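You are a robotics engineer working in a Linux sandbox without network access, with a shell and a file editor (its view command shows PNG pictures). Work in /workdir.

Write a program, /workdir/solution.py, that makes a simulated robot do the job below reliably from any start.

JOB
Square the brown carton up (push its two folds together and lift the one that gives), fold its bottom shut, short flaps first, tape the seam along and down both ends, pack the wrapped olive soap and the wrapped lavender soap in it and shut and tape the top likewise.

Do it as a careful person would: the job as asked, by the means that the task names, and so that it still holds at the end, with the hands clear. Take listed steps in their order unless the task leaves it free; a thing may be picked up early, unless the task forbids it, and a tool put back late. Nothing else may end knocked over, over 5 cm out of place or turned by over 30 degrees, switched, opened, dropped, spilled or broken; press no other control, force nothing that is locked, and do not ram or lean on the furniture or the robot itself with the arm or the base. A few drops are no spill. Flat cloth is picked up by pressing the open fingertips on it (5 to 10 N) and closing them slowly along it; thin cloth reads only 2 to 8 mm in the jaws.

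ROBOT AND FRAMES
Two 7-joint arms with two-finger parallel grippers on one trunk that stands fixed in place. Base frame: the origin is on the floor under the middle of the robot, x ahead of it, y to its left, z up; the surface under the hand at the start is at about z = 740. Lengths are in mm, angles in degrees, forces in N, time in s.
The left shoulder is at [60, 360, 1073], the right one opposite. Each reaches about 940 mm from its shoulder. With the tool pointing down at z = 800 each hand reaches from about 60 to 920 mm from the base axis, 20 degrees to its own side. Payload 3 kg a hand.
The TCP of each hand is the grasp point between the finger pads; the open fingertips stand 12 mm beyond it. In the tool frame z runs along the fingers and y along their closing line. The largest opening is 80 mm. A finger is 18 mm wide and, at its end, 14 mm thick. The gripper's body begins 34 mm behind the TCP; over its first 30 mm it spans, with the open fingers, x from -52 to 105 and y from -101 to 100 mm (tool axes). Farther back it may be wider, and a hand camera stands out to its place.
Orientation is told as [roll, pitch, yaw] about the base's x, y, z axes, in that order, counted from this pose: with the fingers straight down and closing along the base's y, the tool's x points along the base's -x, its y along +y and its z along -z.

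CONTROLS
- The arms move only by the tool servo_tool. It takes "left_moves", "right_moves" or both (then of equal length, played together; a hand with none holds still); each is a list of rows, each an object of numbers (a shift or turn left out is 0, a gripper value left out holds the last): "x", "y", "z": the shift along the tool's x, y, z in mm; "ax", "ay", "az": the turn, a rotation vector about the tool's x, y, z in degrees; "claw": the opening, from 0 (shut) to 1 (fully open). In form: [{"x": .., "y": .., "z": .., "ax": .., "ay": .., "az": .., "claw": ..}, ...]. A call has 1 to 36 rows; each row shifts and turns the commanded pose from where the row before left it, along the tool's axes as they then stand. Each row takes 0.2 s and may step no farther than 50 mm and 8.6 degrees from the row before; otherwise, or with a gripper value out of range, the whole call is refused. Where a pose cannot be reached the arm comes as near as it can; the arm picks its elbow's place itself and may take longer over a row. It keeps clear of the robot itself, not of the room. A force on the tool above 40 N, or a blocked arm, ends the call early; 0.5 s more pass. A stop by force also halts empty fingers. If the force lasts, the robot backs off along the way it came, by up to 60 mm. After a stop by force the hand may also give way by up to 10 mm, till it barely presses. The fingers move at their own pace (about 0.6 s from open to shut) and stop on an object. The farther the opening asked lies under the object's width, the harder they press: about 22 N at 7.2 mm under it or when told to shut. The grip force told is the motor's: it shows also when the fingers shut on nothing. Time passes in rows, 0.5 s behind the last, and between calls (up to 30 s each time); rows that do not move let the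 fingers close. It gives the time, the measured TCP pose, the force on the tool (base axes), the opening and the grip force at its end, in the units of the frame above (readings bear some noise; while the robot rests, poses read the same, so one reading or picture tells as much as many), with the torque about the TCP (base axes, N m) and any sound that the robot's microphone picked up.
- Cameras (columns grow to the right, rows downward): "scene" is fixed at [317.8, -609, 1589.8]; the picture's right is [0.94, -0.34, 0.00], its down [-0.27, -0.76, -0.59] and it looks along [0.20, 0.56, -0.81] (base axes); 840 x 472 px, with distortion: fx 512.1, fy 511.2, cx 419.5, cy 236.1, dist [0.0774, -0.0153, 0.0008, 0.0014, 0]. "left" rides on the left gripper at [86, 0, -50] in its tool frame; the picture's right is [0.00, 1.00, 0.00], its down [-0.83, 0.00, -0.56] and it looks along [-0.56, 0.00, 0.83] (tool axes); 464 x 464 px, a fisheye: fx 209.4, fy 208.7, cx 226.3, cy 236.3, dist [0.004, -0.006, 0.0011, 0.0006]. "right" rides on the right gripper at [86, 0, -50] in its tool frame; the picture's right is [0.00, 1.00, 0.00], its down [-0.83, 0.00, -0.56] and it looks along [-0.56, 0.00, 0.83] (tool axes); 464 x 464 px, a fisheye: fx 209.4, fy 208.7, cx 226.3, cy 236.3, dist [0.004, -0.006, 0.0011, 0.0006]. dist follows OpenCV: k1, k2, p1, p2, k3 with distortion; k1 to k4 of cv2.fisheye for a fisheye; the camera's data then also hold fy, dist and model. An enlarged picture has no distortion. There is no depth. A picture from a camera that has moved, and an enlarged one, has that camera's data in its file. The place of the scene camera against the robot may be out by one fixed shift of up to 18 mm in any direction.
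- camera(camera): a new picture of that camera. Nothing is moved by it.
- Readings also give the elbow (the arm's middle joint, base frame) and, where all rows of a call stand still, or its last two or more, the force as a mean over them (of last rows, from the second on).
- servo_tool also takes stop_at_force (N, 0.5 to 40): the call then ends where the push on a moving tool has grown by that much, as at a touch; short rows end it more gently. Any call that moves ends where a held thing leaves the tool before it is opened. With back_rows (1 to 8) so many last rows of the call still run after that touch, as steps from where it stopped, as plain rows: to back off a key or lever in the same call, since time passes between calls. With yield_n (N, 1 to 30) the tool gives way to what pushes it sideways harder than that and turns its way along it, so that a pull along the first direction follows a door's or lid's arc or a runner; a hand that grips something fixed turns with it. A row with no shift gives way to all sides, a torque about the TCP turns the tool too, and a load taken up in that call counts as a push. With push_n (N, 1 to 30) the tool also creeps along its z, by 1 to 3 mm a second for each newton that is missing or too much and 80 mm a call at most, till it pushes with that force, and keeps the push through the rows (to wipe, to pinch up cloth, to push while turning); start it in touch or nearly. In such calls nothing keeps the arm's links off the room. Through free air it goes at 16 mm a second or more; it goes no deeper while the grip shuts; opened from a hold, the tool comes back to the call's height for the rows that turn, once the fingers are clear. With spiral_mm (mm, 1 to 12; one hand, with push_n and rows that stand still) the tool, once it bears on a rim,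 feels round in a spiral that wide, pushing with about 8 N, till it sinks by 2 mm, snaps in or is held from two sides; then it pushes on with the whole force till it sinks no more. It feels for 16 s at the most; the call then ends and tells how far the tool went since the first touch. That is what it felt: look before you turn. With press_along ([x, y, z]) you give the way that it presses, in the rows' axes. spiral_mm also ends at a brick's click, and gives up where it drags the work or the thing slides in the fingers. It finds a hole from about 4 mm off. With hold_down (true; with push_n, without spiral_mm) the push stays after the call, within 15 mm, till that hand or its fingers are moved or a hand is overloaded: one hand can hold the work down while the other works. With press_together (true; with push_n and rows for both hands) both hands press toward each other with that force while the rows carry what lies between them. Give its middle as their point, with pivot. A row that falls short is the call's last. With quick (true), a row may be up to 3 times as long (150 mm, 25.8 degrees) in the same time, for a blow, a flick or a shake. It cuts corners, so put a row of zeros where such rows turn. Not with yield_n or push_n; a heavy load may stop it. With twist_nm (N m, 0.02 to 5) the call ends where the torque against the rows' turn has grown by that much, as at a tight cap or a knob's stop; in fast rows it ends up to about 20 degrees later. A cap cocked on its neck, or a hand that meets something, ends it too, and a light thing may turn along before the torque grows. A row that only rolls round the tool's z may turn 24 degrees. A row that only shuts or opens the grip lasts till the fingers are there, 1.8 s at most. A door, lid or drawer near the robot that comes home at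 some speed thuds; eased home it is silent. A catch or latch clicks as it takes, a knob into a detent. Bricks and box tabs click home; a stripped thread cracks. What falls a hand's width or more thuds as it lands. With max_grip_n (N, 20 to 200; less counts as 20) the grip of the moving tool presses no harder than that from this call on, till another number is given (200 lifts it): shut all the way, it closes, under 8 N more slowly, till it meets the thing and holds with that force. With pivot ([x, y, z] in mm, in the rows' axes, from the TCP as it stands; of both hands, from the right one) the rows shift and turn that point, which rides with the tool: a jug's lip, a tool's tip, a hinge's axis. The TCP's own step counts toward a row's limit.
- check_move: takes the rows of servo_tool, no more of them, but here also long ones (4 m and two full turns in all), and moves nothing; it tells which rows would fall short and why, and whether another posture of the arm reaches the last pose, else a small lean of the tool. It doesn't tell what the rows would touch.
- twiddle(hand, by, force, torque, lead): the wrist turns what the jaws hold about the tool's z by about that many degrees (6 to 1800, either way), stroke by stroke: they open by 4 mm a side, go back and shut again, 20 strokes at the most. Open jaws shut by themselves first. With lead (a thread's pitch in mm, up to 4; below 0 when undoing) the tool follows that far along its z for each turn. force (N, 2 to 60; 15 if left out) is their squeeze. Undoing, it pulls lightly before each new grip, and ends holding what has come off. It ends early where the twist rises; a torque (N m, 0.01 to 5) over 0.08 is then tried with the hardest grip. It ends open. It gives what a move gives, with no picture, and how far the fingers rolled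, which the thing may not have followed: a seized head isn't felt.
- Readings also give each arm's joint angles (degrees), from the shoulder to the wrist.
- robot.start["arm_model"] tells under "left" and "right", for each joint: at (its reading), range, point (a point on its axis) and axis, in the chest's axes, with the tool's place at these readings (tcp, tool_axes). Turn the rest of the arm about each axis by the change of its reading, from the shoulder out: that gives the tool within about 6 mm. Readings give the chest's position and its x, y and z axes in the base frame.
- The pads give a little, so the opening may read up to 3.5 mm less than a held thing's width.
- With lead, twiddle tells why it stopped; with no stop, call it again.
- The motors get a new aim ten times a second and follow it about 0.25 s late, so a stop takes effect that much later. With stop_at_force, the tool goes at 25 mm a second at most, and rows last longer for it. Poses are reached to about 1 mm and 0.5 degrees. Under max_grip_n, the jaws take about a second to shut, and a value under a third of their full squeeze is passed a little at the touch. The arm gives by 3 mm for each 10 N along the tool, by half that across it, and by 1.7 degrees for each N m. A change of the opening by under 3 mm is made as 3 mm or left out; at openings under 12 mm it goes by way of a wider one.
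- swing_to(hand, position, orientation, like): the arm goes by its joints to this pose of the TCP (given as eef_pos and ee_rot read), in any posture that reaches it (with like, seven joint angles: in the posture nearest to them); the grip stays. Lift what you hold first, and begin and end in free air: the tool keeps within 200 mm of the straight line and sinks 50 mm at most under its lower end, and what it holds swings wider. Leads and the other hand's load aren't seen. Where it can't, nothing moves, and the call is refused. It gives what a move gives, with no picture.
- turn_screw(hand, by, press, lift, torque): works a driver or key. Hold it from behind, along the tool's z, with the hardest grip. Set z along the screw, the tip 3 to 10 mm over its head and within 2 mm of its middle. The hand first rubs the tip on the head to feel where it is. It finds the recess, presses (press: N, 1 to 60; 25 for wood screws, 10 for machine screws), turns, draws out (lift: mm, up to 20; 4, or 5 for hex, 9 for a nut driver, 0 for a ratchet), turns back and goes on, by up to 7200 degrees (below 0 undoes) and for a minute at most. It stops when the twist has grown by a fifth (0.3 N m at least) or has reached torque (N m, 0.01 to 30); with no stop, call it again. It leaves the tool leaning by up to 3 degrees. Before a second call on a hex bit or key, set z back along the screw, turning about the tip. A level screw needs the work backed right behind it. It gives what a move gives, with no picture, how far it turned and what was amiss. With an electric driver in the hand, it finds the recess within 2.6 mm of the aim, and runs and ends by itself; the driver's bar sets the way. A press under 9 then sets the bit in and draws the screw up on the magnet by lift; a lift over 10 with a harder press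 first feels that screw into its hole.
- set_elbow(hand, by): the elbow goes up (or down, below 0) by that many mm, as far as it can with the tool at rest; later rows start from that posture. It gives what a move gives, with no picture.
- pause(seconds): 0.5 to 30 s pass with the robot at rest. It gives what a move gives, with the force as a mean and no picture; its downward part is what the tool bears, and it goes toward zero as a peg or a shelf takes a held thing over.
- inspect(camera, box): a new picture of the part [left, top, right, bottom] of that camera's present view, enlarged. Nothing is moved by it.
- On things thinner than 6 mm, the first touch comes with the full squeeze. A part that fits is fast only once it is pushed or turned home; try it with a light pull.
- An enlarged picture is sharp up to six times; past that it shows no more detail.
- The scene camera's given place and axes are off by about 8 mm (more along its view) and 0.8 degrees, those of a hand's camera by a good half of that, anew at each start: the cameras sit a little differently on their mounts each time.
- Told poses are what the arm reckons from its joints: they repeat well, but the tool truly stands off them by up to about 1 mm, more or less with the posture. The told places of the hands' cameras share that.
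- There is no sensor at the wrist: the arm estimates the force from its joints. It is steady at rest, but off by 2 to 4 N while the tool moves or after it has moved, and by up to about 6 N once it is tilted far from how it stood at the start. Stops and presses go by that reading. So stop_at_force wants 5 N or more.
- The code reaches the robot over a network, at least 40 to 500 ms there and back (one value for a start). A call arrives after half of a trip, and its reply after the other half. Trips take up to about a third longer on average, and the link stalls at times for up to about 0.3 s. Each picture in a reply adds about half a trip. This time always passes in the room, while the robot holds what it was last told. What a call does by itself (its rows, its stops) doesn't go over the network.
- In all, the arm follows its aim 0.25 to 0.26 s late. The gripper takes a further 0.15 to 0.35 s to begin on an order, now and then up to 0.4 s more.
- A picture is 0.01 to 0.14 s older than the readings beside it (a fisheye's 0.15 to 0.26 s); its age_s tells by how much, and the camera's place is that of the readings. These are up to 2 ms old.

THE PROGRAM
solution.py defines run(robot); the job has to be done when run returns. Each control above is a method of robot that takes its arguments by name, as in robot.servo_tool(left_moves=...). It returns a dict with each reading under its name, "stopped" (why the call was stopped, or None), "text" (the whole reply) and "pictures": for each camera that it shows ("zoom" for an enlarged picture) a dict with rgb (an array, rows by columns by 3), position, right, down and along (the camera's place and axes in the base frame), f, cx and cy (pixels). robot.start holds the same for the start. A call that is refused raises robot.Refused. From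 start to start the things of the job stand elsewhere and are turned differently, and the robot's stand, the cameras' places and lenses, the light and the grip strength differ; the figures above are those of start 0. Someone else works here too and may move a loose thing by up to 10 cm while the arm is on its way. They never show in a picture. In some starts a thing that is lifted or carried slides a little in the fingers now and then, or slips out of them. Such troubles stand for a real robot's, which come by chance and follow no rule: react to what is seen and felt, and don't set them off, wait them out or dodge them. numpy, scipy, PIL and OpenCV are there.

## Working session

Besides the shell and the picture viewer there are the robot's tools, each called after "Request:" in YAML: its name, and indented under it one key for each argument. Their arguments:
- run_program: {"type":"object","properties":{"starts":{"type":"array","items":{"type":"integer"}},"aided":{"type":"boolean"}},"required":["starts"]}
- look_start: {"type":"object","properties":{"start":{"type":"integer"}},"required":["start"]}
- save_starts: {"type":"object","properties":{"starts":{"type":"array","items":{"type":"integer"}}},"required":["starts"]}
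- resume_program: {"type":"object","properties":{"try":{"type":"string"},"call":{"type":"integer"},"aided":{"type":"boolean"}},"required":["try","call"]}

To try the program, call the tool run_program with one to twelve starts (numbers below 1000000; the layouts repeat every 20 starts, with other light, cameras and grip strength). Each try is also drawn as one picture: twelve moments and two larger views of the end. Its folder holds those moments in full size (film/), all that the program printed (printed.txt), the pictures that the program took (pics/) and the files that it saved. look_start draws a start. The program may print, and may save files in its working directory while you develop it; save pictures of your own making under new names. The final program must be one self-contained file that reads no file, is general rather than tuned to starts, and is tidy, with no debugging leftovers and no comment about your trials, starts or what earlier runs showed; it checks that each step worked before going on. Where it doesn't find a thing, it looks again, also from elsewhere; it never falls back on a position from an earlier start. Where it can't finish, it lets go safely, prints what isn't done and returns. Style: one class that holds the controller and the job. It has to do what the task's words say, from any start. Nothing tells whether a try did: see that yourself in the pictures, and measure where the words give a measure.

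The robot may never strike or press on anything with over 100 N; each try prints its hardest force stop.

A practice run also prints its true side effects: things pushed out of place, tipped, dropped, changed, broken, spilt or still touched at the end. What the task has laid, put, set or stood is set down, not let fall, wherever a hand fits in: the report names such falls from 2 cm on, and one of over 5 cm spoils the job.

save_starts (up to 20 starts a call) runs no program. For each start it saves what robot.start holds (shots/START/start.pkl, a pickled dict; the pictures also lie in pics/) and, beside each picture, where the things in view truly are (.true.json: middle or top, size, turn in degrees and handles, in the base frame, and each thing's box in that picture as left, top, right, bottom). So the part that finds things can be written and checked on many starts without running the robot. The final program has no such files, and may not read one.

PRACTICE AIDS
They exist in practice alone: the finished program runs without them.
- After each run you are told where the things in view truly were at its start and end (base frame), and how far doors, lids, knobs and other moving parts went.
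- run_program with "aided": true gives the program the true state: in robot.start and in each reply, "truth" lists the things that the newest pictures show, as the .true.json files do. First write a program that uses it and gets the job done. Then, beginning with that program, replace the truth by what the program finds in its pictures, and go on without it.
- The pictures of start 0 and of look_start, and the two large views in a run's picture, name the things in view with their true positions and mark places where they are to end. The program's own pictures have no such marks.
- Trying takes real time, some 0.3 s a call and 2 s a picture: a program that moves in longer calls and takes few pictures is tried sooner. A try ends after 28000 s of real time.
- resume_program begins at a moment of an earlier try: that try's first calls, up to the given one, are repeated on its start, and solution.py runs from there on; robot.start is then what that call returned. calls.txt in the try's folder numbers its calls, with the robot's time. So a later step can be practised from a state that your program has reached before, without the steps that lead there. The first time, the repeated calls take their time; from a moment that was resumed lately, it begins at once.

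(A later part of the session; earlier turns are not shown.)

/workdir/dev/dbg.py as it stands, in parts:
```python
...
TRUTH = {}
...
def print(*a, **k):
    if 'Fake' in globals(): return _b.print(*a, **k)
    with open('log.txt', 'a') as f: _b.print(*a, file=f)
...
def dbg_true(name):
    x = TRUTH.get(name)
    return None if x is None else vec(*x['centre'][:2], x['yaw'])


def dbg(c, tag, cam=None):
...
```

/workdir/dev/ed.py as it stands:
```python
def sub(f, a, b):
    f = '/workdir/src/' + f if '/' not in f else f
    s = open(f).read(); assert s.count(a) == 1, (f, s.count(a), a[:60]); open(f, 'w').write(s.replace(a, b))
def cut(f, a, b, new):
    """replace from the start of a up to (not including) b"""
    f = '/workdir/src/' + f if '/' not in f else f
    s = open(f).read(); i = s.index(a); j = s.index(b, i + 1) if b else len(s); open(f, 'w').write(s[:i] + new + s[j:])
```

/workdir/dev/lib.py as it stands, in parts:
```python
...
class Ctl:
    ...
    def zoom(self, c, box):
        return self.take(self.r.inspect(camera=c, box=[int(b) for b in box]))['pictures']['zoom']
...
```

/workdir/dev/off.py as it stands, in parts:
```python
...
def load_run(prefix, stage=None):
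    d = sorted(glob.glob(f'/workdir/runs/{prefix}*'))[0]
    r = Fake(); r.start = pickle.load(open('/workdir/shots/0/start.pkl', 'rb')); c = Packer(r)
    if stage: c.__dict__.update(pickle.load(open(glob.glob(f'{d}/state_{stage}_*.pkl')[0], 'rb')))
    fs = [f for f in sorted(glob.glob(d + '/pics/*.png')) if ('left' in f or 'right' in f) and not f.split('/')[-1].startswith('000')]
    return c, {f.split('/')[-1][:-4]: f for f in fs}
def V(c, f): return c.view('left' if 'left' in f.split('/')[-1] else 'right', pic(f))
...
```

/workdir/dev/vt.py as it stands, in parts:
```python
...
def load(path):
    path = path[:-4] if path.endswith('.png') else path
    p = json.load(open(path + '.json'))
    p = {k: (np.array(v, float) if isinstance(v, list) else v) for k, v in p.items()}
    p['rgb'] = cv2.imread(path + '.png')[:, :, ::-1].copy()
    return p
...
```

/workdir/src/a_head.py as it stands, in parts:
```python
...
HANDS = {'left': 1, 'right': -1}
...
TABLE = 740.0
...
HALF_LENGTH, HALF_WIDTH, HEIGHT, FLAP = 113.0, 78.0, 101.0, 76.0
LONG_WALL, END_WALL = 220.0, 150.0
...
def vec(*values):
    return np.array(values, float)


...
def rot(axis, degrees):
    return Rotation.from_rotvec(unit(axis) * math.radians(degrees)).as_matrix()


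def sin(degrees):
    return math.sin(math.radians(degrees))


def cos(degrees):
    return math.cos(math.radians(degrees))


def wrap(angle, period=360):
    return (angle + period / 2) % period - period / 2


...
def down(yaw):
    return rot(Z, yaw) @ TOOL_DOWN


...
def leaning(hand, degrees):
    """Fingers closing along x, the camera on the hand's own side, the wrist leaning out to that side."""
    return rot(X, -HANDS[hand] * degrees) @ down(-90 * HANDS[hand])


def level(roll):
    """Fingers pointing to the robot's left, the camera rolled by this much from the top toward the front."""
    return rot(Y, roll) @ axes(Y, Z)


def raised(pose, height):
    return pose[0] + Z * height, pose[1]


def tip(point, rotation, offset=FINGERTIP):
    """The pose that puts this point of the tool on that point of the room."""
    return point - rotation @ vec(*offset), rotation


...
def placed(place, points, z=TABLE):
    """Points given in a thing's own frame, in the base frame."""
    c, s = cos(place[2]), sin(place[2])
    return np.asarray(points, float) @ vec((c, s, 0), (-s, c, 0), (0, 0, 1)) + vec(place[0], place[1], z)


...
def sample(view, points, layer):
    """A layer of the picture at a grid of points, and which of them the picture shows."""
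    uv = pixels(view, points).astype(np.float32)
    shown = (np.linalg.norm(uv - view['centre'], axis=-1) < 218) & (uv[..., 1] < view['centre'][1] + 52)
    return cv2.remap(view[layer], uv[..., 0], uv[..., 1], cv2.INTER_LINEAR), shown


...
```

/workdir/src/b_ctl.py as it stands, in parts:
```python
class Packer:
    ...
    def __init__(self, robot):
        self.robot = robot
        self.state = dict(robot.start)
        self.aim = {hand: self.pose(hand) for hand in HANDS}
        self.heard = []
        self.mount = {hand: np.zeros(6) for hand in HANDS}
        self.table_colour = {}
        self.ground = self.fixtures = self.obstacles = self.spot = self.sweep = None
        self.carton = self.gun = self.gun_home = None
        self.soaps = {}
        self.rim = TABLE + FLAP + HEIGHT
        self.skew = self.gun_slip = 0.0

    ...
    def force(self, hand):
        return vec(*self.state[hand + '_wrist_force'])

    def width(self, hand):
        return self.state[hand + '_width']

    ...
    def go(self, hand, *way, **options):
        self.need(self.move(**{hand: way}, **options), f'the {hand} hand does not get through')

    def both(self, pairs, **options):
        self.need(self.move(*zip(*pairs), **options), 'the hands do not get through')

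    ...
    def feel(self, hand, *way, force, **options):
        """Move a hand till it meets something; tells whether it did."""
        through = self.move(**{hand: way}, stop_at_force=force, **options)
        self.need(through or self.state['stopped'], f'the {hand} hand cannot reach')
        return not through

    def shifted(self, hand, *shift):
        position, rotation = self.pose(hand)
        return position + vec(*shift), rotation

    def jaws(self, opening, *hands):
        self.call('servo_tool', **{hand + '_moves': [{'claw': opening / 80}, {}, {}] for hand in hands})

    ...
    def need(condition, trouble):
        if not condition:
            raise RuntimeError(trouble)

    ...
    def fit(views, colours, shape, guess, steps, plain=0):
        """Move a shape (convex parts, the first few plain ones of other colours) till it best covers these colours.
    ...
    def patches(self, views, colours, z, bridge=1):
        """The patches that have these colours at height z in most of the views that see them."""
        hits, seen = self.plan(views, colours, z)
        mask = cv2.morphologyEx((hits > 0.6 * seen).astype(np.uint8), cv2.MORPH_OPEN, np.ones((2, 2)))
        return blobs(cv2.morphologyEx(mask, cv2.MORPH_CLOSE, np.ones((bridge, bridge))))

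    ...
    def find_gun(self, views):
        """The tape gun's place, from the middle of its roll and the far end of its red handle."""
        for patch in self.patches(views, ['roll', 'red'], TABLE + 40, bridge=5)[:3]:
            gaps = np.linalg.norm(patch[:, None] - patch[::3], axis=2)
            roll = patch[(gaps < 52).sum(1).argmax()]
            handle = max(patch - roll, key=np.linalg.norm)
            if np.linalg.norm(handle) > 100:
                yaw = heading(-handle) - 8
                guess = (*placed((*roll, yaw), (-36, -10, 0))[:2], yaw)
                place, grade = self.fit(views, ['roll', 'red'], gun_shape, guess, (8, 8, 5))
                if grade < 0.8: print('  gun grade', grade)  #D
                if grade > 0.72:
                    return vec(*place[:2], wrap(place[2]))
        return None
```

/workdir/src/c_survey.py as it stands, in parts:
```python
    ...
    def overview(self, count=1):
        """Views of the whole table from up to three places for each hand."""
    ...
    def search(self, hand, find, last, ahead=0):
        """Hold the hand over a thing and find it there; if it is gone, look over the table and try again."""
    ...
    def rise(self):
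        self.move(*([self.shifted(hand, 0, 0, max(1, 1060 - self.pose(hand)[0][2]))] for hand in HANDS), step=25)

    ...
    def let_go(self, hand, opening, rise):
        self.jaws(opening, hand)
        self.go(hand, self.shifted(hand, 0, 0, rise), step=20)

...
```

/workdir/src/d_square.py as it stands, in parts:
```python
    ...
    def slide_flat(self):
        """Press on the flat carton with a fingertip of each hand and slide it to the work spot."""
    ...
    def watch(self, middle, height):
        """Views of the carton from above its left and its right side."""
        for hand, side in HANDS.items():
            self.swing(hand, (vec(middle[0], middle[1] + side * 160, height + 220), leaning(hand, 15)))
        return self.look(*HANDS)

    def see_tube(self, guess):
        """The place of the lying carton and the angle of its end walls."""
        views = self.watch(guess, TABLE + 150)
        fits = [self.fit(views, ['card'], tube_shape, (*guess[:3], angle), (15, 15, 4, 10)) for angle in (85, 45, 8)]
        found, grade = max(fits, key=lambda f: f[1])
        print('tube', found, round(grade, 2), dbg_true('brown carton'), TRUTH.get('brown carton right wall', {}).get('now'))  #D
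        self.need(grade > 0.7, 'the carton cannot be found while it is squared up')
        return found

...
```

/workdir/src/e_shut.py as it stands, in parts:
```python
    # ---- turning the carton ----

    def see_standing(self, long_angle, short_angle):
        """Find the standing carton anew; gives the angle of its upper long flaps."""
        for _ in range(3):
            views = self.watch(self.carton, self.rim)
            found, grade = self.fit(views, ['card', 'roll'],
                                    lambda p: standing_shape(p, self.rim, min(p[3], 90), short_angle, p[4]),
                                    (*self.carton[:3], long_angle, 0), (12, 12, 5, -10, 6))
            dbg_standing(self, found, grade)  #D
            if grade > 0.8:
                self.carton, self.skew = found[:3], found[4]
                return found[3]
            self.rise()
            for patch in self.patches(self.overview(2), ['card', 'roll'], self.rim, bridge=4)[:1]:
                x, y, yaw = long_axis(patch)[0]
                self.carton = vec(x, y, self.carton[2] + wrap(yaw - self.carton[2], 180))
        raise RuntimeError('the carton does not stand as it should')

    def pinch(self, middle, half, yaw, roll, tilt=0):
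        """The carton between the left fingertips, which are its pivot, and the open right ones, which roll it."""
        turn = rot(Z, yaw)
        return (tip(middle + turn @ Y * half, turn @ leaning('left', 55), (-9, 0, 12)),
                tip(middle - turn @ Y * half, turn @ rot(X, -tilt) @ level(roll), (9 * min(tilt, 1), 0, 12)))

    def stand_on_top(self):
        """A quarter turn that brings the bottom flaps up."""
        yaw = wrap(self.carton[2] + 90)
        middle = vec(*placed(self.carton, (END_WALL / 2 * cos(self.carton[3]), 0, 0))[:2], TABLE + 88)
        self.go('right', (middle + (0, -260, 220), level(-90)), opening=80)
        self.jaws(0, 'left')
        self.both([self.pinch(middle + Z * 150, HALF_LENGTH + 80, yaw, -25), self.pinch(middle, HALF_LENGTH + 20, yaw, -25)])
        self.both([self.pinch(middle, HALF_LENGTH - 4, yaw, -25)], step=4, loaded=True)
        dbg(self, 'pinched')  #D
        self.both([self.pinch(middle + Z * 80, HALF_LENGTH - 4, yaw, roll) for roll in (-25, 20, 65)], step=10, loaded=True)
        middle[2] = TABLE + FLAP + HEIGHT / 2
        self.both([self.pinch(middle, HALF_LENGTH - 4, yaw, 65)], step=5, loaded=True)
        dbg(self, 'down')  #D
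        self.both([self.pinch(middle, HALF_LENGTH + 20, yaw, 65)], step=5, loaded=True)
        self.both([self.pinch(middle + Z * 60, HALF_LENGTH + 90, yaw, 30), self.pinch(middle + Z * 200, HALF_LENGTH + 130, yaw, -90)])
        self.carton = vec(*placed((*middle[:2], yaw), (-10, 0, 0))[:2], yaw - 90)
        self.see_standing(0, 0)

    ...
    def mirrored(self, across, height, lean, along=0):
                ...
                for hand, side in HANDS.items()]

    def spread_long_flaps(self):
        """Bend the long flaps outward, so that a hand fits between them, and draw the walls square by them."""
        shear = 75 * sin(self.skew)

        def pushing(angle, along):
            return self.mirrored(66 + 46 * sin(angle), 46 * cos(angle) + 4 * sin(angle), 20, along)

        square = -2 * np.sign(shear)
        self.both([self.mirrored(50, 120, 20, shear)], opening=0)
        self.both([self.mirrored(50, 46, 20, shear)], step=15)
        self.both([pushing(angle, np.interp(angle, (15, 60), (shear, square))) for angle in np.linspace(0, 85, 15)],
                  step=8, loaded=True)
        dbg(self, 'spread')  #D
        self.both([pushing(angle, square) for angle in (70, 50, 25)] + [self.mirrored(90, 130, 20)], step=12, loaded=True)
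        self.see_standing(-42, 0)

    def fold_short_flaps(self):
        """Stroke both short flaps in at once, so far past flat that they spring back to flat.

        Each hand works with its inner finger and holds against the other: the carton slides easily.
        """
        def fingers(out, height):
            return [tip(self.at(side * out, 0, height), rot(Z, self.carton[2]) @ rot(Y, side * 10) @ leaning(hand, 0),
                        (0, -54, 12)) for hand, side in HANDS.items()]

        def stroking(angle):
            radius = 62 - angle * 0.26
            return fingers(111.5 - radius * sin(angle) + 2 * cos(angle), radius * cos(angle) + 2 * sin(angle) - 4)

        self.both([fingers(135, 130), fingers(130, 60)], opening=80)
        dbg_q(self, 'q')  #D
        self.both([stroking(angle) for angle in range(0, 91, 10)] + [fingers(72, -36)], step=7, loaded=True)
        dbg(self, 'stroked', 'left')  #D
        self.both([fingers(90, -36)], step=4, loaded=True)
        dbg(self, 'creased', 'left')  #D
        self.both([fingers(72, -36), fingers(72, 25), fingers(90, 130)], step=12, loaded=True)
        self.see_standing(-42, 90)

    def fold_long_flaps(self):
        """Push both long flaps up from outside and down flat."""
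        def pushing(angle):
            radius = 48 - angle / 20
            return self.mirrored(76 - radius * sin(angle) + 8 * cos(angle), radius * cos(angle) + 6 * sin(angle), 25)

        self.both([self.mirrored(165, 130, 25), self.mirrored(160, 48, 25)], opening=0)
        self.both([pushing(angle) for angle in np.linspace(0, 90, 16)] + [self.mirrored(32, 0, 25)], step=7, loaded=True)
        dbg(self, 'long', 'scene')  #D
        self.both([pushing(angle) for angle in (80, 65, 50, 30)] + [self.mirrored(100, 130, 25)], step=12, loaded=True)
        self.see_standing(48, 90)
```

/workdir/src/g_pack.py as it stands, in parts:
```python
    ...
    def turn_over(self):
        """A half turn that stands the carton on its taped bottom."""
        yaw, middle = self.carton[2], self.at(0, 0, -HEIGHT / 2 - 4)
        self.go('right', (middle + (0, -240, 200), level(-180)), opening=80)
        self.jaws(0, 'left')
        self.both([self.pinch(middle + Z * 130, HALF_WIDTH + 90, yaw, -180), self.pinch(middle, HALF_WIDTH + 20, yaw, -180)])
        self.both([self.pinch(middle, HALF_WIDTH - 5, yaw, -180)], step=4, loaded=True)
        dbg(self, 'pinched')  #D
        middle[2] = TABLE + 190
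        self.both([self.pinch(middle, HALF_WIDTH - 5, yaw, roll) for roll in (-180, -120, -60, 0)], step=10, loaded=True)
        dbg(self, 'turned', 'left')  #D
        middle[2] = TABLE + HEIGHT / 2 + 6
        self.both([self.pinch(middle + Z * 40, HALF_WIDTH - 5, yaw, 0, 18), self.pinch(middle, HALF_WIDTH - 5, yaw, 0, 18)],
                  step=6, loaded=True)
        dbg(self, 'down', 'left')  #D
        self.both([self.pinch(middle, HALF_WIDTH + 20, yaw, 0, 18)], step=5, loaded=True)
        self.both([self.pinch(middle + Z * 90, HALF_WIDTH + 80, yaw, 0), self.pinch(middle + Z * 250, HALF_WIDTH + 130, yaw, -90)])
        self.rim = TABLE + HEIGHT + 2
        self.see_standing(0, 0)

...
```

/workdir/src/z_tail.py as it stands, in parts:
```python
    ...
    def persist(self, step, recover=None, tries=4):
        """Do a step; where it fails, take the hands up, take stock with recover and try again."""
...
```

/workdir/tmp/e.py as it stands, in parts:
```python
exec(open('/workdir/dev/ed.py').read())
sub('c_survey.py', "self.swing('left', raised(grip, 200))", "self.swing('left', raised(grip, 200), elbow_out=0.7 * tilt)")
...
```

```bash
cd /workdir; for r in 048_start19 048_start4 048_start6 048_start7 055_start9; do echo $r; sed -n '8,20p' runs/$r/log.txt | grep -E 'park|olive|lav|STOP' | sed -E 's/ +/ /g' | cut -c1-130; done; grep -B3 -A1 standing runs/050_start17/log.txt | tail -14 | sed -E 's/ +/ /g' | cut -c1-130; grep -l -i -E 'moved|someone' runs/*/printed.txt runs/*/calls.txt | head
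```

```text
048_start19
lavender [442.7 173.5 12.3 40. ] [ 444. 174. -167.]
park lavender [442.7 173.5 12.3 40. ] [620. 400. 0.]
lavender [619.2 399.6 0.2 40. ] [ 621. 400. -180.]
park lavender [619.2 399.6 0.2 40. ] [619.2 399.6 0.2]
olive [576.8 201.6 -79.9 40. ] [578. 201. 100.]
park olive [576.8 201.6 -79.9 40. ] [575. 500. 0.]
 STOP 35 stopped in row 5 (left hand): the force on the tool changed by as much as w FL [1. 0. 2.] FR [-1. 1. 1.]
olive [533.1 131.5 -83.1 40. ] [534. 131. 97.]
park olive [533.1 131.5 -83.1 40. ] [530. 500. 0.]
olive [528.7 498.7 -0. 40. ] [531. 499. 180.]
park olive [528.7 498.7 -0. 40. ] [528.7 498.7 -0. ]
048_start4
lavender [592.7 15.2 -19.5 40. ] [591. 14. 161.]
park lavender [592.7 15.2 -19.5 40. ] [755. 220. -90.]
 STOP 24 stopped in row 4 (left hand): the force on the tool changed by as much as w FL [-1. -0. -2.] FR [ 1. 0. -1.]
lavender [756.2 223.2 -90.1 40. ] [755. 221. 90.]
park lavender [756.2 223.2 -90.1 40. ] [756.2 223.2 -90.1]
olive [557.7 168.2 28.8 40. ] [ 557. 168. -151.]
park olive [557.7 168.2 28.8 40. ] [455. 300. -90.]
 STOP 38 stopped in row 12 (left hand): the held thing left the tool; the commanded FL [-1. -4. -2.] FR [0. 0. 0.]
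olive [501. 242.5 -37.2 40. ] [501. 241. 143.]
park olive [501. 242.5 -37.2 40. ] [455. 300. -90.]
 STOP 54 stopped in row 4 (left hand): the force on the tool changed by as much as w FL [-1. -1. -4.] FR [-1. 1. 0.]
048_start6
lavender [751.2 185. -69.9 40. ] [751. 186. 110.]
park lavender [751.2 185. -69.9 40. ] [710. 390. -40.]
 STOP 22 stopped in row 10 (left hand): the held thing left the tool; the commanded FL [ 1. -2. 1.] FR [ 1. -2. -0.]
lavender [719.4 347. -45.4 40. ] [719. 348. 134.]
park lavender [719.4 347. -45.4 40. ] [719.4 347. -45.4]
olive [ 512.5 222.8 -120.6 40. ] [ 513. 224. -121.]
park olive [ 512.5 222.8 -120.6 40. ] [515. 410. 0.]
olive [514.4 409.1 0.2 40. ] [513. 409. 0.]
park olive [514.4 409.1 0.2 40. ] [514.4 409.1 0.2]
== 2 park_soaps call 46
048_start7
lavender [565.1 72. -33.4 40. ] [564. 72. -34.]
park lavender [565.1 72. -33.4 40. ] [425. 320. 0.]
 STOP 21 stopped in row 4 (left hand): the held thing left the tool; the commanded p FL [ 1. -0. -1.] FR [0. 1. 2.]
lavender [564.3 73.7 -32.4 40. ] [564. 73. -33.]
park lavender [564.3 73.7 -32.4 40. ] [425. 320. 0.]
 STOP 34 stopped in row 4 (left hand): the force on the tool changed by as much as w FL [ 1. -2. -2.] FR [0. 1. 1.]
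lavender [425.4 322. 0.3 40. ] [424. 320. 0.]
park lavender [425.4 322. 0.3 40. ] [425.4 322. 0.3]
olive [ 393.9 99.7 -108.6 40. ] [ 394. 98. -108.]
park olive [ 393.9 99.7 -108.6 40. ] [410. 420. 0.]
 STOP 50 stopped in row 4 (left hand): the force on the tool changed by as much as w FL [ 1. -0. -2.] FR [-0. 0. 1.]
055_start9
olive [303.2 89.4 -89.9 40. ] [302. 89. 90.]
park olive [303.2 89.4 -89.9 40. ] [410. 430. -40.]
 STOP 21 stopped in row 4 (left hand): the held thing left the tool; the commanded p FL [ 1. -1. -2.] FR [ 1. -1. 1.]
olive [304.6 88.1 -90.4 40. ] [303. 88. 90.]
park olive [304.6 88.1 -90.4 40. ] [410. 430. -40.]
 STOP 34 stopped in row 4 (left hand): the force on the tool changed by as much as w FL [ 0. 0. -2.] FR [ 0. -1. 1.]
olive [410.8 430.3 -40.2 40. ] [410. 430. 140.]
park olive [410.8 430.3 -40.2 40. ] [410.8 430.3 -40.2]
lavender [476.9 213.3 -59.2 40. ] [476. 214. 121.]
park lavender [476.9 213.3 -59.2 40. ] [665. 360. 0.]
lavender [664.9 360. -0.2 40. ] [ 664. 361. -180.]
[257|485s] held C [568.0, 2.0, 866.0] y12.0 t90 W87 b:90,90,90,89 t:0,nan,2,1 FL [-2. -0. 8.] FR [0. 1. 0.]
--
 >> 295 heard: snap
carry [ 665.8 -183.3 -77.2] [ 591.6 -536.5 9.5] 290
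gun [ 593.3 -536.4 9.6] [ 592. -535. 10.]
[309] standing [564.5 74.5 19. 79.7 2.9] 0.95 err [-0.5 -1. 2. ] W87 b:90,90,90,90 t:0,0,1,1
[313|606s] held C [585.0, 1.0, 866.0] y17.0 t90 W87 b:90,90,90,90 t:0,nan,2,1 FL [-1. -1. 6.] FR [1. 1. 0.]
--
 STOP 351 stopped in row 6 (right hand): the force on the tool passed its limit at 43 N (the readings are from after the stop); th
carry [ 702.9 -172.6 -71. ] [ 591.6 -536.5 9.5] 290
gun [ 592.5 -537.1 10.1] [ 591. -536. 10.]
[366] standing [672.4 97.1 -8.7 100.1 -7. ] 0.37 err [33.4 -4.9 83.3] W87 b:90,90,90,90 t:-2,1,7,-0
[380] standing [637.7 100.7 87.7 83.8 2.4] 0.94 err [-1.3 -1.3 -0.3] W87 b:90,90,90,90 t:-2,1,7,-0
tapelook l [ 515. 295. 1027.] q[ 4 -10 1 137 11 57 -117] r [ 760. -95. 1027.] q[ 13 35 8 76 2 62 -46]
```

```bash
cd /workdir; for d in runs/04[6-9]* runs/05[0-5]*; do n=$(grep -c 'left hand): the held thing' $d/log.txt 2>/dev/null); for c in $(grep 'right hand): the held thing' $d/log.txt 2>/dev/null | awk '{print $2}'); do echo "${d#runs/} soaplosses=$n call $c: $(grep -E "^$c " $d/q.txt 2>/dev/null | sed -E 's/.* r (\[[^]]*\]).*/\1/') $(grep -E "STOP $c " $d/log.txt | grep -o 'row [0-9]*')"; done; done; echo; for d in runs/04[6-9]* runs/05[0-5]*; do echo -n "${d#runs/}:$(grep -c 'left hand): the held thing' $d/log.txt 2>/dev/null)/$(grep -c '^grip' $d/log.txt) "; done; grep -E 'Trying|STOP.*limit' runs/055_start{9,11}/log.txt | cut -c1-150
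```

```text
047_start0 soaplosses=0 call 147:  row 7
047_start13 soaplosses=0 call 147:  row 6
048_start13 soaplosses=0 call 156: [735, 52, 1168] row 22
048_start6 soaplosses=1 call 171: [699, -260, 1096] row 6
049_start12 soaplosses=0 call 7: [555, -609, 967] row 11
049_start6 soaplosses=0 call 7: [657, -508, 1007] row 13
049_start6 soaplosses=0 call 18: [609, -420, 1083] row 11
049_start6 soaplosses=0 call 45: [659, -509, 798] row 30
049_start7 soaplosses=0 call 21: [509, -609, 848] row 5
049_start7 soaplosses=0 call 32: [541, -499, 1065] row 8
050_start13 soaplosses=0 call 441: [636, -65, 939] row 15
050_start14 soaplosses=0 call 192: [534, 38, 936] row 21

046_start1:0/1 046_start10:0/1 046_start12:1/1 046_start19:0/1 046_start3:0/1 046_start8:0/1 047_start0:0/2 047_start10:0/2 047_start13:0/2 047_start2:0/1 047_start4:0/0 047_start5:0/1 048_start0:0/1 048_start13:0/1 048_start19:0/1 048_start4:1/1 048_start6:1/1 048_start7:1/1 049_start0:/ 049_start10:0/0 049_start12:0/0 049_start13:0/0 049_start6:0/0 049_start7:0/0 050_start13:0/8 050_start14:0/1 050_start17:0/4 050_start6:0/9 050_start9:0/1 051_start14:0/3 051_start6:0/3 051_start9:1/3 052_start6:0/0 053_start6:0/0 054_start6:0/0 055_start11:0/2 055_start14:0/2 055_start6:0/1 055_start9:1/2 runs/055_start9/log.txt:   STOP 305 stopped in row 27 (left hand): the force on the tool passed its limit at 40 N (the readings are from after the stogrep: runs/049_start0/log.txt: No such file or directory
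```

```bash
cd /workdir; cp -r src tmp/src_055; python3 - <<'E'
exec(open('/workdir/dev/ed.py').read())
# ---- squaring
cut('d_square.py', "    def see_tube(self", "    # ---- turning the carton", '''    def see_tube(self):
        """Find the lying carton anew: its place and the angle of its end walls."""
        for _ in range(3):
            views = self.watch(self.tube, TABLE + 150)
            fits = [self.fit(views, ['card'], tube_shape, (*self.tube[:3], angle), (15, 15, 4, 10)) for angle in (85, 45, 8)]
            found, grade = max(fits, key=lambda f: f[1])
            print('tube', found, round(grade, 2), dbg_true('brown carton'), TRUTH.get('brown carton right wall', {}).get('now'))  #D
            if grade > 0.7:
                self.tube = found
                return
            self.rise()
            for patch in self.patches(self.overview(2), ['card'], TABLE + 50, bridge=4)[:1]:
                self.tube[:2] = patch.mean(0) + (0, 35)
        raise RuntimeError('the lying carton cannot be found')

    def square_up(self):
        """Push the two folds together, lift the one that gives, and fold on past square so that it stays."""
        flat = self.tube is None or self.tube[3] < 12
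        if flat:
            self.slide_flat()
            self.tube = vec(*placed(self.carton, (-END_WALL / 2, 0, 0))[:2], self.carton[2], 2.3)
        place, turn = self.tube, rot(Z, self.tube[2] + 90)

        def stop(push, angle):
            lean = np.interp(angle, (20, 30, 60), (5, 8, 20))
            return tip(placed(place, (push - 130, 0, 0.8 * (lean - 5))), turn @ leaning('left', lean), (9, 0, 12))

        def fold(push, angle, press, lean=None):
            lean = lean or np.interp(angle, (30, 88), (15, 35))
            corner = (110 + END_WALL * cos(angle) - push, 0, 7 + END_WALL * sin(angle) - press)
            return tip(placed(place, corner), turn @ leaning('right', -lean), (-9, 0, 1.3))

        def folds(push, angle, press=0):
            return stop(push, angle), fold(push, angle, press)

        apart = folds(-12, place[3])
        self.both([[raised(pose, height) for pose in apart] for height in (120 if flat else 200, 15)], opening=80)
        self.both([[raised(pose, 3) for pose in apart]], step=5)
        self.both([apart], step=0.6, loaded=True)
        push = 9
        for _ in range(2 * flat):
            self.both([folds(push, place[3])], step=3, loaded=True)
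            dbg(self, f'squeezed {push:.1f}')  #D
            push = min(push + (29 - self.squeeze()) / 2.2, 20)
        self.need(not flat or self.squeeze() > 12, 'the folds are not between the fingers')
        # angle of the end walls, squeeze let out, press from above
        for angle, ease, press in ((6, 0, 0), (12, 2, 0), (20, 5, 1), (30, 7, 1), (45, 8, 1), (60, 9, 2), (75, 9, 2), (88, 10, 6)):
            if angle > place[3]:
                self.both([folds(push - ease, angle, press)], step=5, loaded=True)
        dbg(self, 'upright', 'left')  #D
        self.go('left', self.shifted('left', 0, 40, 20), self.shifted('left', 0, 170, 200), step=20)
        self.go('right', *[fold(-36, angle, 6, 42) for angle in (104, 114, 122)], step=6, loaded=True)
        self.feel('right', *[fold(-36, angle, 6, 42) for angle in (128, 135, 142)], force=15, step=5, loaded=True)
        dbg(self, 'limit', 'right')  #D
        self.go('right', *[fold(-30, angle, -2, 35) for angle in range(125, 70, -10)], step=8)
        self.go('right', self.shifted('right', 0, -40, 100))
        self.tube[1] -= 30
        self.see_tube()
        self.need(self.tube[3] > 70, 'the carton does not stay square')

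''')
sub('d_square.py', '''        """Find the standing carton anew; gives the angle of its upper long flaps."""''', '''        """Find the standing carton anew, given about how its upper flaps stand; gives the views of it."""''')
sub('d_square.py', '''                self.carton, self.skew = found[:3], found[4]
                return found[3]
''', '''                self.carton, self.flap_angle, self.skew = found[:3], *found[3:]
                return views
''')
sub('d_square.py', "            if grade > 0.8:\n                self.carton,", "            if grade > 0.72:\n                self.carton,")
cut('d_square.py', "    def stand_on_top(self)", None, '''    def take_carton(self, middle, half, yaw, roll, tilt=0):
        """Bring the hands down on both sides of the carton and press it between them."""
        self.go('right', (middle + (0, -160 - half, 210), level(-90 if roll > -120 else roll)), opening=80)
        self.jaws(0, 'left')
        self.both([self.pinch(middle + Z * 140, half + 85, yaw, roll), self.pinch(middle, half + 20, yaw, roll, tilt)])
        loose = self.squeeze()
        self.both([self.pinch(middle, half - 4.5, yaw, roll, tilt)], step=4, loaded=True)
        dbg(self, f'pinched {loose:.1f} {self.squeeze():.1f}')  #D
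        self.need(self.squeeze() > loose + 3, 'the carton is not between the hands')

    def leave_carton(self, middle, half, yaw, roll, tilt=0):
        """Set the pressed carton down and take the hands away."""
        self.both([self.pinch(middle + Z * height, half - 4.5, yaw, roll, tilt) for height in (30, 0)], step=6, loaded=True)
        dbg(self, 'down')  #D
        self.both([self.pinch(middle, half + 20, yaw, roll, tilt)], step=5, loaded=True)
        self.both([self.pinch(middle + Z * 75, half + 85, yaw, min(roll, 30)),
                   self.pinch(middle + Z * 230, half + 130, yaw, -90)])

    def stand_on_top(self):
        """A quarter turn that brings the bottom flaps up."""
        yaw = wrap(self.tube[2] + 90)
        middle = placed(self.tube, (END_WALL / 2 * cos(self.tube[3]), 0, 88))
        self.take_carton(middle, HALF_LENGTH, yaw, -25)
        self.both([self.pinch(middle + Z * 80, HALF_LENGTH - 4.5, yaw, roll) for roll in (-25, 20, 65)], step=10, loaded=True)
        self.leave_carton(vec(*middle[:2], TABLE + FLAP + HEIGHT / 2), HALF_LENGTH, yaw, 65)
        self.carton = vec(*placed((*middle[:2], yaw), (-10, 0, 0))[:2], yaw - 90)
        self.see_standing(0, 0)

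    def off_spot(self):
        return np.linalg.norm(self.carton[:2] - self.spot[:2]) > 45 or abs(self.carton[2] - self.spot[2]) > 16

    def steer(self):
        """Take the carton by a long flap and slide it round till it stands on the work spot, its seam along x."""
        start = vec(*self.carton[:2], wrap(self.carton[2] + 45, 180) - 45)

        def by_flap(place, height=0):
            return placed(place, (0, HALF_WIDTH - 2, FLAP - 15 + height), self.rim), down(place[2])

        self.go('right', self.shifted('right', 0, -150, 0))
        self.go('left', by_flap(start, 80), opening=45)
        self.go('left', by_flap(start), step=15)
        self.jaws(0, 'left')
        dbg(self, f"flap held {self.width('left')}")  #D
        self.need(self.width('left') > 1, 'the fingers miss the flap')
        self.go('left', *[by_flap(place) for place in np.linspace(start, self.spot, 16)[1:]], step=15, loaded=True)
        self.let_go('left', 40, 80)
        self.carton = self.spot
        self.see_standing(0, 0)
        self.need(not self.off_spot(), 'the carton is not on the work spot')

    def regain(self, long_angle, short_angle):
        """Find the standing carton, and put it back on the work spot if it has strayed."""
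        self.see_standing(long_angle, short_angle)
        self.carton[2] = wrap(self.carton[2], 180)
        if self.off_spot():
            start, goal = (placed(place, (0, 0, 5 - HEIGHT / 2), self.rim) for place in (self.carton, self.spot))
            self.take_carton(start, HALF_WIDTH, self.carton[2], 0, 18)
            self.both([self.pinch(start + Z * 15, HALF_WIDTH - 4.5, self.carton[2], 0, 18)], step=6, loaded=True)
            self.leave_carton(goal - Z, HALF_WIDTH, self.spot[2], 0, 18)
            self.carton = self.spot
            self.see_standing(long_angle, short_angle)
''')
sub('b_ctl.py', "self.carton = self.gun = self.gun_home = None", "self.carton = self.tube = self.gun = self.gun_home = None")
sub('b_ctl.py', "self.skew = self.gun_slip = 0.0", "self.flap_angle = self.skew = self.gun_slip = 0.0")
sub('b_ctl.py', '''    def width(self, hand):''', '''    def squeeze(self):
        """How hard the hands press on what lies between them."""
        return (self.force('left')[1] - self.force('right')[1]) / 2

    def width(self, hand):''')
# ---- folding
sub('e_shut.py', """        dbg(self, 'spread')  #D
        self.both([pushing(angle, square) for angle in (70, 50, 25)] + [self.mirrored(90, 130, 20)], step=12, loaded=True)
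        self.see_standing(-42, 0)
""", """        dbg(self, 'spread')  #D
        self.both([pushing(angle, square) for angle in (70, 50, 25)] + [self.mirrored(90, 130, 20)], step=12, loaded=True)
        self.see_standing(-42, 0)
        self.need(self.flap_angle < -25, 'the long flaps do not stay open')
""")
sub('e_shut.py', '''"""Push both long flaps up from outside and down flat."""''', '''"""Push both long flaps up from outside and down flat; they go down only if the short ones lie flat."""''')
sub('e_shut.py', "np.linspace(0, 90, 16)] + [self.mirrored(32, 0, 25)], step=7", "np.linspace(0, 90, 16)], step=7")
sub('e_shut.py', """        self.see_standing(48, 90)
""", """        self.see_standing(48, 90)
        self.need(self.flap_angle > 30, 'the long flaps do not fold in')

    def fold_flaps(self):
        def fold():
            self.fold_short_flaps()
            self.fold_long_flaps()

        def open_again():
            self.regain(0, 90)
            if self.flap_angle > -25:
                self.spread_long_flaps()

        self.persist(fold, open_again)
""")
cut('g_pack.py', "        self.go('right', (middle + (0, -240, 200)", "        self.rim = TABLE + HEIGHT + 2", '''        self.take_carton(middle, HALF_WIDTH, yaw, -180)
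        self.both([self.pinch(vec(*middle[:2], TABLE + 190), HALF_WIDTH - 4.5, yaw, roll) for roll in (-180, -120, -60, 0)],
                  step=10, loaded=True)
        dbg(self, 'turned', 'left')  #D
        self.leave_carton(vec(*middle[:2], TABLE + HEIGHT / 2 + 6), HALF_WIDTH, yaw, 0, 18)
''')
E
grep -h -o 'flap held [0-9.]*' runs/0[45]*/log.txt | sort | uniq -c; grep -h 'squeezed' runs/05*/log.txt | sed -E 's/ +/ /g' | cut -c1-70 | tail -8;  grep -h 'pinched' runs/05*/log.txt | sed -E 's/ +/ /g' | cut -c1-70 | tail -12; grep -h standing runs/047*/log.txt runs/055*/log.txt | grep -o -E '\] 0\.[0-9]+' | sort | uniq -c | head -8
```

```text
      1 flap held 3.0
      9 flap held 3.1
      7 flap held 3.2
      6 flap held 3.3
      6 flap held 3.4
[63|98s] squeezed 9.0 FL [ 1. 15. 0.] FR [ 1. -14. 1.]
[64|99s] squeezed 15.4 FL [-0. 28. 2.] FR [ 1. -28. 5.]
[64|102s] squeezed 9.0 FL [ 0. 20. 2.] FR [ -3. -20. 4.]
[65|103s] squeezed 13.1 FL [-0. 30. 2.] FR [ -5. -31. 5.]
[63|96s] squeezed 9.0 FL [-2. 16. 5.] FR [ 1. -16. 3.]
[64|97s] squeezed 15.0 FL [-2. 27. 5.] FR [ 0. -28. 6.]
[73|116s] squeezed 9.0 FL [ 2. 16. -0.] FR [ 1. -17. 2.]
[74|117s] squeezed 14.7 FL [ 1. 28. 2.] FR [ -0. -29. 6.]
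[92|148s] pinched FL [-0. 10. 1.] FR [ 0. -10. -3.]
[92|151s] pinched FL [ 2. 13. -1.] FR [ 3. -11. 7.]
[94|154s] pinched FL [ 1. 12. 1.] FR [ -3. -10. 7.]
[92|142s] pinched FL [-1. 8. 2.] FR [ 3. -7. -2.]
[102|166s] pinched FL [ 1. 13. -0.] FR [ 1. -10. 5.]
[92|149s] pinched FL [-2. 9. 0.] FR [ 2. -5. 2.]
[214|375s] pinched FL [-4. 10. 1.] FR [ 2. -9. -1.]
[93|151s] pinched FL [ 2. 11. 2.] FR [ -2. -10. 5.]
[215|379s] pinched FL [-7. 10. 2.] FR [ 4. -12. 3.]
[92|145s] pinched FL [-1. 9. 1.] FR [ 3. -9. -2.]
[102|167s] pinched FL [ 1. 14. -1.] FR [ 3. -11. 4.]
[224|399s] pinched FL [-1. 14. -0.] FR [ 3. -13. 4.]
      2 ] 0.8
      1 ] 0.82
      3 ] 0.83
      2 ] 0.85
      2 ] 0.87
      2 ] 0.88
      5 ] 0.89
      6 ] 0.9Traceback (most recent call last):
  File "<stdin>", line 3, in <module>
  File "<string>", line 7, in cut
ValueError: substring not found
```

```bash
cd /workdir; grep -n -- '# ----' src/*.py; diff -r src tmp/src_055 && echo same
```

```text
src/b_ctl.py:17:    # ---- moving ----
src/b_ctl.py:125:    # ---- seeing ----
src/c_survey.py:1:    # ---- finding the things and making room ----
src/d_square.py:1:    # ---- squaring the carton up ----
src/e_shut.py:1:    # ---- turning the carton ----
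src/e_shut.py:61:    # ---- folding the flaps ----
src/f_tape.py:2:    # ---- handling the tape gun ----
src/f_tape.py:68:    # ---- taping ----
src/g_pack.py:1:    # ---- packing ----
src/z_tail.py:1:    # ---- the job ----
same
```

```bash
cd /workdir; python3 - <<'E'
exec(open('/workdir/dev/ed.py').read())
cut('d_square.py', "    def see_tube(self", None, '''    def see_tube(self):
        """Find the lying carton anew: its place and the angle of its end walls."""
        for _ in range(3):
            views = self.watch(self.tube, TABLE + 150)
            fits = [self.fit(views, ['card'], tube_shape, (*self.tube[:3], angle), (15, 15, 4, 10)) for angle in (85, 45, 8)]
            found, grade = max(fits, key=lambda f: f[1])
            print('tube', found, round(grade, 2), dbg_true('brown carton'), TRUTH.get('brown carton right wall', {}).get('now'))  #D
            if grade > 0.7:
                self.tube = found
                return
            self.rise()
            for patch in self.patches(self.overview(2), ['card'], TABLE + 50, bridge=4)[:1]:
                self.tube[:2] = patch.mean(0) + (0, 35)
        raise RuntimeError('the lying carton cannot be found')

    def square_up(self):
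        """Push the two folds together, lift the one that gives, and fold on past square so that it stays."""
        flat = self.tube is None or self.tube[3] < 12
        if flat:
            self.slide_flat()
            self.tube = vec(*placed(self.carton, (-END_WALL / 2, 0, 0))[:2], self.carton[2], 2.3)
        place, turn = self.tube, rot(Z, self.tube[2] + 90)

        def stop(push, angle):
            lean = np.interp(angle, (20, 30, 60), (5, 8, 20))
            return tip(placed(place, (push - 130, 0, 0.8 * (lean - 5))), turn @ leaning('left', lean), (9, 0, 12))

        def fold(push, angle, press, lean=None):
            lean = lean or np.interp(angle, (30, 88), (15, 35))
            corner = (110 + END_WALL * cos(angle) - push, 0, 7 + END_WALL * sin(angle) - press)
            return tip(placed(place, corner), turn @ leaning('right', -lean), (-9, 0, 1.3))

        def folds(push, angle, press=0):
            return stop(push, angle), fold(push, angle, press)

        apart = folds(-12, place[3])
        self.both([[raised(pose, height) for pose in apart] for height in (120 if flat else 200, 15)], opening=80)
        self.both([[raised(pose, 3) for pose in apart]], step=5)
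        self.both([apart], step=0.6, loaded=True)
        push = 9
        for _ in range(2 * int(flat)):
            self.both([folds(push, place[3])], step=3, loaded=True)
            dbg(self, f'squeezed {push:.1f}')  #D
            push = min(push + (29 - self.squeeze()) / 2.2, 20)
        self.need(not flat or self.squeeze() > 12, 'the folds are not between the fingers')
        # angle of the end walls, squeeze let out, press from above
        stages = ((6, 0, 0), (12, 2, 0), (20, 5, 1), (30, 7, 1), (45, 8, 1), (60, 9, 2), (75, 9, 2), (88, 10, 6))
        for angle, ease, press in stages:
            if angle > place[3]:
                self.both([folds(push - ease, angle, press)], step=5, loaded=True)
        self.go('left', self.shifted('left', 0, 40, 20), self.shifted('left', 0, 170, 200), step=20)
        self.go('right', *[fold(-36, angle, 6, 42) for angle in (104, 114, 122)], step=6, loaded=True)
        self.feel('right', *[fold(-36, angle, 6, 42) for angle in (128, 135, 142)], force=15, step=5, loaded=True)
        dbg(self, 'limit')  #D
        self.go('right', *[fold(-30, angle, -2, 35) for angle in range(125, 70, -10)], step=8)
        self.go('right', self.shifted('right', 0, -40, 100))
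        self.tube[1] -= 30
        self.see_tube()
        self.need(self.tube[3] > 70, 'the carton does not stay square')

''')
F = 'e_shut.py'
sub(F, '''gives the angle of its upper long flaps."""''', '''its upper flaps are thought to stand at these angles. Gives the views."""''')
sub(F, '''                self.carton, self.skew = found[:3], found[4]
                return found[3]
''', '''                self.carton, self.flap_angle, self.skew = found[:3], *found[3:]
                return views
''')
sub(F, "            if grade > 0.8:\n", "            if grade > 0.7:\n")
cut(F, "    def stand_on_top(self)", "    # ---- folding the flaps", '''    def take_carton(self, middle, half, yaw, roll, tilt=0):
        """Bring the hands down on both sides of the carton and press it between them."""
        self.go('right', (middle + (0, -160 - half, 210), level(-90 if roll > -120 else roll)), opening=80)
        self.jaws(0, 'left')
        self.both([self.pinch(middle + Z * 140, half + 85, yaw, roll), self.pinch(middle, half + 20, yaw, roll, tilt)])
        loose = self.squeeze()
        self.both([self.pinch(middle, half - 4.5, yaw, roll, tilt)], step=4, loaded=True)
        dbg(self, f'pinched {loose:.1f} {self.squeeze():.1f}')  #D
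        self.need(self.squeeze() > loose + 3, 'the carton is not between the hands')

    def leave_carton(self, middle, half, yaw, roll, tilt=0):
        """Set the pressed carton down and take the hands away."""
        self.both([self.pinch(middle + Z * height, half - 4.5, yaw, roll, tilt) for height in (35, 0)], step=6, loaded=True)
        dbg(self, 'down')  #D
        self.both([self.pinch(middle, half + 20, yaw, roll, tilt)], step=5, loaded=True)
        self.both([self.pinch(middle + Z * 75, half + 85, yaw, min(roll, 30)),
                   self.pinch(middle + Z * 230, half + 130, yaw, -90)])

    def stand_on_top(self):
        """A quarter turn that brings the bottom flaps up."""
        yaw = wrap(self.tube[2] + 90)
        middle = placed(self.tube, (END_WALL / 2 * cos(self.tube[3]), 0, 88))
        self.take_carton(middle, HALF_LENGTH, yaw, -25)
        self.both([self.pinch(middle + Z * 80, HALF_LENGTH - 4.5, yaw, roll) for roll in (-25, 20, 65)], step=10, loaded=True)
        self.leave_carton(vec(*middle[:2], TABLE + FLAP + HEIGHT / 2), HALF_LENGTH, yaw, 65)
        self.carton = vec(*placed((*middle[:2], yaw), (-10, 0, 0))[:2], yaw - 90)
        self.see_standing(0, 0)

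    def off_spot(self):
        return np.linalg.norm(self.carton[:2] - self.spot[:2]) > 45 or abs(self.carton[2] - self.spot[2]) > 16

    def steer(self):
        """Take the carton by a long flap and slide it round till it stands on the work spot, its seam along x."""
        start = vec(*self.carton[:2], wrap(self.carton[2] + 45, 180) - 45)

        def by_flap(place, height=0):
            return placed(place, (0, HALF_WIDTH - 2, FLAP - 15 + height), self.rim), down(place[2])

        self.go('right', self.shifted('right', 0, -150, 0))
        self.go('left', by_flap(start, 80), opening=45)
        self.go('left', by_flap(start), step=15)
        self.jaws(0, 'left')
        dbg(self, f"flap held {self.width('left')}")  #D
        self.need(self.width('left') > 1.5, 'the fingers miss the flap')
        self.go('left', *[by_flap(place) for place in np.linspace(start, self.spot, 16)[1:]], step=15, loaded=True)
        self.let_go('left', 40, 80)
        self.carton = self.spot.copy()
        self.see_standing(0, 0)
        self.need(not self.off_spot(), 'the carton is not on the work spot')

    def regain(self, long_angle, short_angle):
        """Find the standing carton, and put it back on the work spot if it has strayed."""
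        self.see_standing(long_angle, short_angle)
        self.carton[2] = wrap(self.carton[2], 180)
        if self.off_spot():
            start, goal = (placed(place, (0, 0, 5 - HEIGHT / 2), self.rim) for place in (self.carton, self.spot))
            self.take_carton(start, HALF_WIDTH, self.carton[2], 0, 18)
            self.both([self.pinch(start + Z * 35, HALF_WIDTH - 4.5, self.carton[2], 0, 18)], step=6, loaded=True)
            self.leave_carton(goal - Z, HALF_WIDTH, self.spot[2], 0, 18)
            self.carton = self.spot.copy()
            self.see_standing(long_angle, short_angle)

''')
sub('b_ctl.py', "self.carton = self.gun = self.gun_home = None", "self.carton = self.tube = self.gun = self.gun_home = None")
sub('b_ctl.py', "self.skew = self.gun_slip = 0.0", "self.flap_angle = self.skew = self.gun_slip = 0.0")
sub('b_ctl.py', '''    def width(self, hand):''', '''    def squeeze(self):
        """How hard the hands press on what lies between them."""
        return (self.force('left')[1] - self.force('right')[1]) / 2

    def width(self, hand):''')
sub(F, """        self.see_standing(-42, 0)
""", """        self.see_standing(-42, 0)
        self.need(self.flap_angle < -25, 'the long flaps do not stay open')
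""")
sub(F, '''"""Push both long flaps up from outside and down flat."""''', '''"""Push both long flaps up from outside and down flat; they go down only if the short ones lie flat."""''')
sub(F, "np.linspace(0, 90, 16)] + [self.mirrored(32, 0, 25)], step=7", "np.linspace(0, 90, 16)], step=7")
sub(F, """        self.see_standing(48, 90)
""", """        self.see_standing(48, 90)
        self.need(self.flap_angle > 30, 'the long flaps do not fold in')

    def fold_flaps(self):
        def fold():
            self.fold_short_flaps()
            self.fold_long_flaps()

        def open_again():
            self.regain(0, 90)
            if self.flap_angle > -25:
                self.spread_long_flaps()

        self.persist(fold, open_again)
""")
sub(F, "dbg(self, 'stroked', 'left')", "dbg(self, 'stroked')"); sub(F, "dbg(self, 'creased', 'left')", "dbg(self, 'creased')"); sub(F, "dbg(self, 'long', 'scene')", "dbg(self, 'long')")
cut('g_pack.py', "        self.go('right', (middle + (0, -240, 200)", "        self.rim = TABLE + HEIGHT + 2", '''        self.take_carton(middle, HALF_WIDTH, yaw, -180)
        self.both([self.pinch(vec(*middle[:2], TABLE + 190), HALF_WIDTH - 4.5, yaw, roll) for roll in (-180, -120, -60, 0)],
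                  step=10, loaded=True)
        self.leave_carton(vec(*middle[:2], TABLE + HEIGHT / 2 + 6), HALF_WIDTH, yaw, 0, 18)
''')
E
cat > tmp/t9.py <<'E'
exec(open('/workdir/dev/off.py').read())
for name, st in [(f'055_start{s}', k) for s in (14, 9, 11) for k in (9, 10, 14, 15)] + [('047_start10', 10), ('047_start2', 10), ('047_start5', 10), ('047_start0', 10), ('047_start13', 10)]:
    c, fs = load_run(name, st); d = 'runs/' + name
    n = int(re.search(r'_(\d+)\.pkl', glob.glob(f'{d}/state_{st}_*.pkl')[0])[1])
    calls = [l.split()[-1] for l in open(d + '/calls.txt')]
    best = None
    vs = []
    for hand, side in HANDS.items():
        cand = [(f, json.load(open(f[:-4] + '.json'))) for k, f in fs.items() if hand in k]
        idx = sum(x in ('camera', 'inspect') for x in calls[:n])
        cand = [f for f, j in cand if int(f.split('/')[-1][:3]) <= idx and abs(j['position'][2] - c.rim - 270) < 40 and abs(j['position'][0] - c.carton[0]) < 40]
        vs.append(V(c, cand[-1]))
    grid = np.stack(np.meshgrid(np.arange(-100, 101, 10), (-45, -12, 12, 45), [2]), -1)[:, :, 0]
    out = []
    for v in vs:
        b = sample(v, placed(c.carton, grid, c.rim), 'chroma')[0][..., 1]
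        dd = b[[0, 3]].mean(0) - b[[1, 2]].mean(0); out.append(np.percentile(dd, (0, 20, 50, 100)).round(2).tolist())
    print(name, st, out)
E
ls runs/055_start14/pics | tail -5; python3 tmp/t9.py
```

```text
553_zoom.png
558_left.json
558_left.png
559_right.json
559_right.png
055_start14 9 [[-0.21, -0.07, -0.01, 0.31], [-0.02, -0.0, 0.01, 0.42]]
055_start14 10 [[-0.39, -0.03, -0.0, 0.29], [-0.03, -0.0, 0.01, 0.45]]Traceback (most recent call last):
  File "/workdir/tmp/t9.py", line 12, in <module>
    vs.append(V(c, cand[-1]))
                   ~~~~^^^^
IndexError: list index out of range
```

```bash
cd /workdir; cat > tmp/t9.py <<'E'
exec(open('/workdir/dev/off.py').read())
for name, st in [(f'055_start{s}', k) for s in (14, 9, 11) for k in (10, 15)] + [('047_start10', 10), ('047_start2', 10), ('047_start5', 10), ('047_start0', 10), ('047_start13', 10)]:
    c, fs = load_run(name, st); vs = []
    for hand, side in HANDS.items():
        cand = [(f, json.load(open(f[:-4] + '.json'))) for k, f in fs.items() if hand in k]
        cand = [f for f, j in cand if abs(j['position'][2] - c.rim - 250) < 30 and abs(j['position'][0] - c.carton[0]) < 30 and abs(j['position'][1] - c.carton[1] - side * 255) < 30]
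        if st == 10 and '055' in name: cand = [f for f in cand if f < sorted(glob.glob(f'/workdir/runs/{name}/pics/*zoom.png'))[0]]
        vs.append(V(c, cand[-1]))
    grid = np.stack(np.meshgrid(np.arange(-100, 101, 10), (-45, -12, 12, 45), [2]), -1)[:, :, 0]
    out = []
    for v in vs:
        b = sample(v, placed(c.carton, grid, c.rim), 'chroma')[0][..., 1]
        dd = b[[0, 3]].mean(0) - b[[1, 2]].mean(0); out.append(np.percentile(dd, (0, 20, 50, 100)).round(2).tolist())
    print(name, st, cand[-1][-14:], out)
E
python3 tmp/t9.py
```

```text
055_start14 10 /234_right.png [[0.52, 0.54, 0.58, 0.62], [0.27, 0.31, 0.45, 0.54]]
055_start14 15 /559_right.png [[0.5, 0.54, 0.58, 0.62], [0.22, 0.27, 0.4, 0.51]]
055_start9 10 /246_right.png [[0.52, 0.53, 0.57, 0.6], [0.13, 0.29, 0.45, 0.54]]
055_start9 15 /568_right.png [[0.5, 0.51, 0.56, 0.59], [0.07, 0.24, 0.46, 0.57]]
055_start11 10 /234_right.png [[0.53, 0.56, 0.58, 0.66], [0.17, 0.23, 0.51, 0.66]]
055_start11 15 /555_right.png [[0.53, 0.55, 0.57, 0.67], [0.07, 0.14, 0.5, 0.64]]
047_start10 10 /226_right.png [[0.55, 0.56, 0.59, 0.63], [0.1, 0.22, 0.51, 0.58]]
047_start2 10 /226_right.png [[0.53, 0.55, 0.57, 0.62], [-0.01, 0.16, 0.47, 0.57]]
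047_start5 10 /248_right.png [[0.52, 0.54, 0.56, 0.59], [0.13, 0.28, 0.52, 0.58]]
047_start0 10 /242_right.png [[0.52, 0.54, 0.57, 0.59], [0.06, 0.29, 0.51, 0.57]]
047_start13 10 /238_right.png [[0.53, 0.55, 0.57, 0.64], [0.1, 0.26, 0.53, 0.59]]
```

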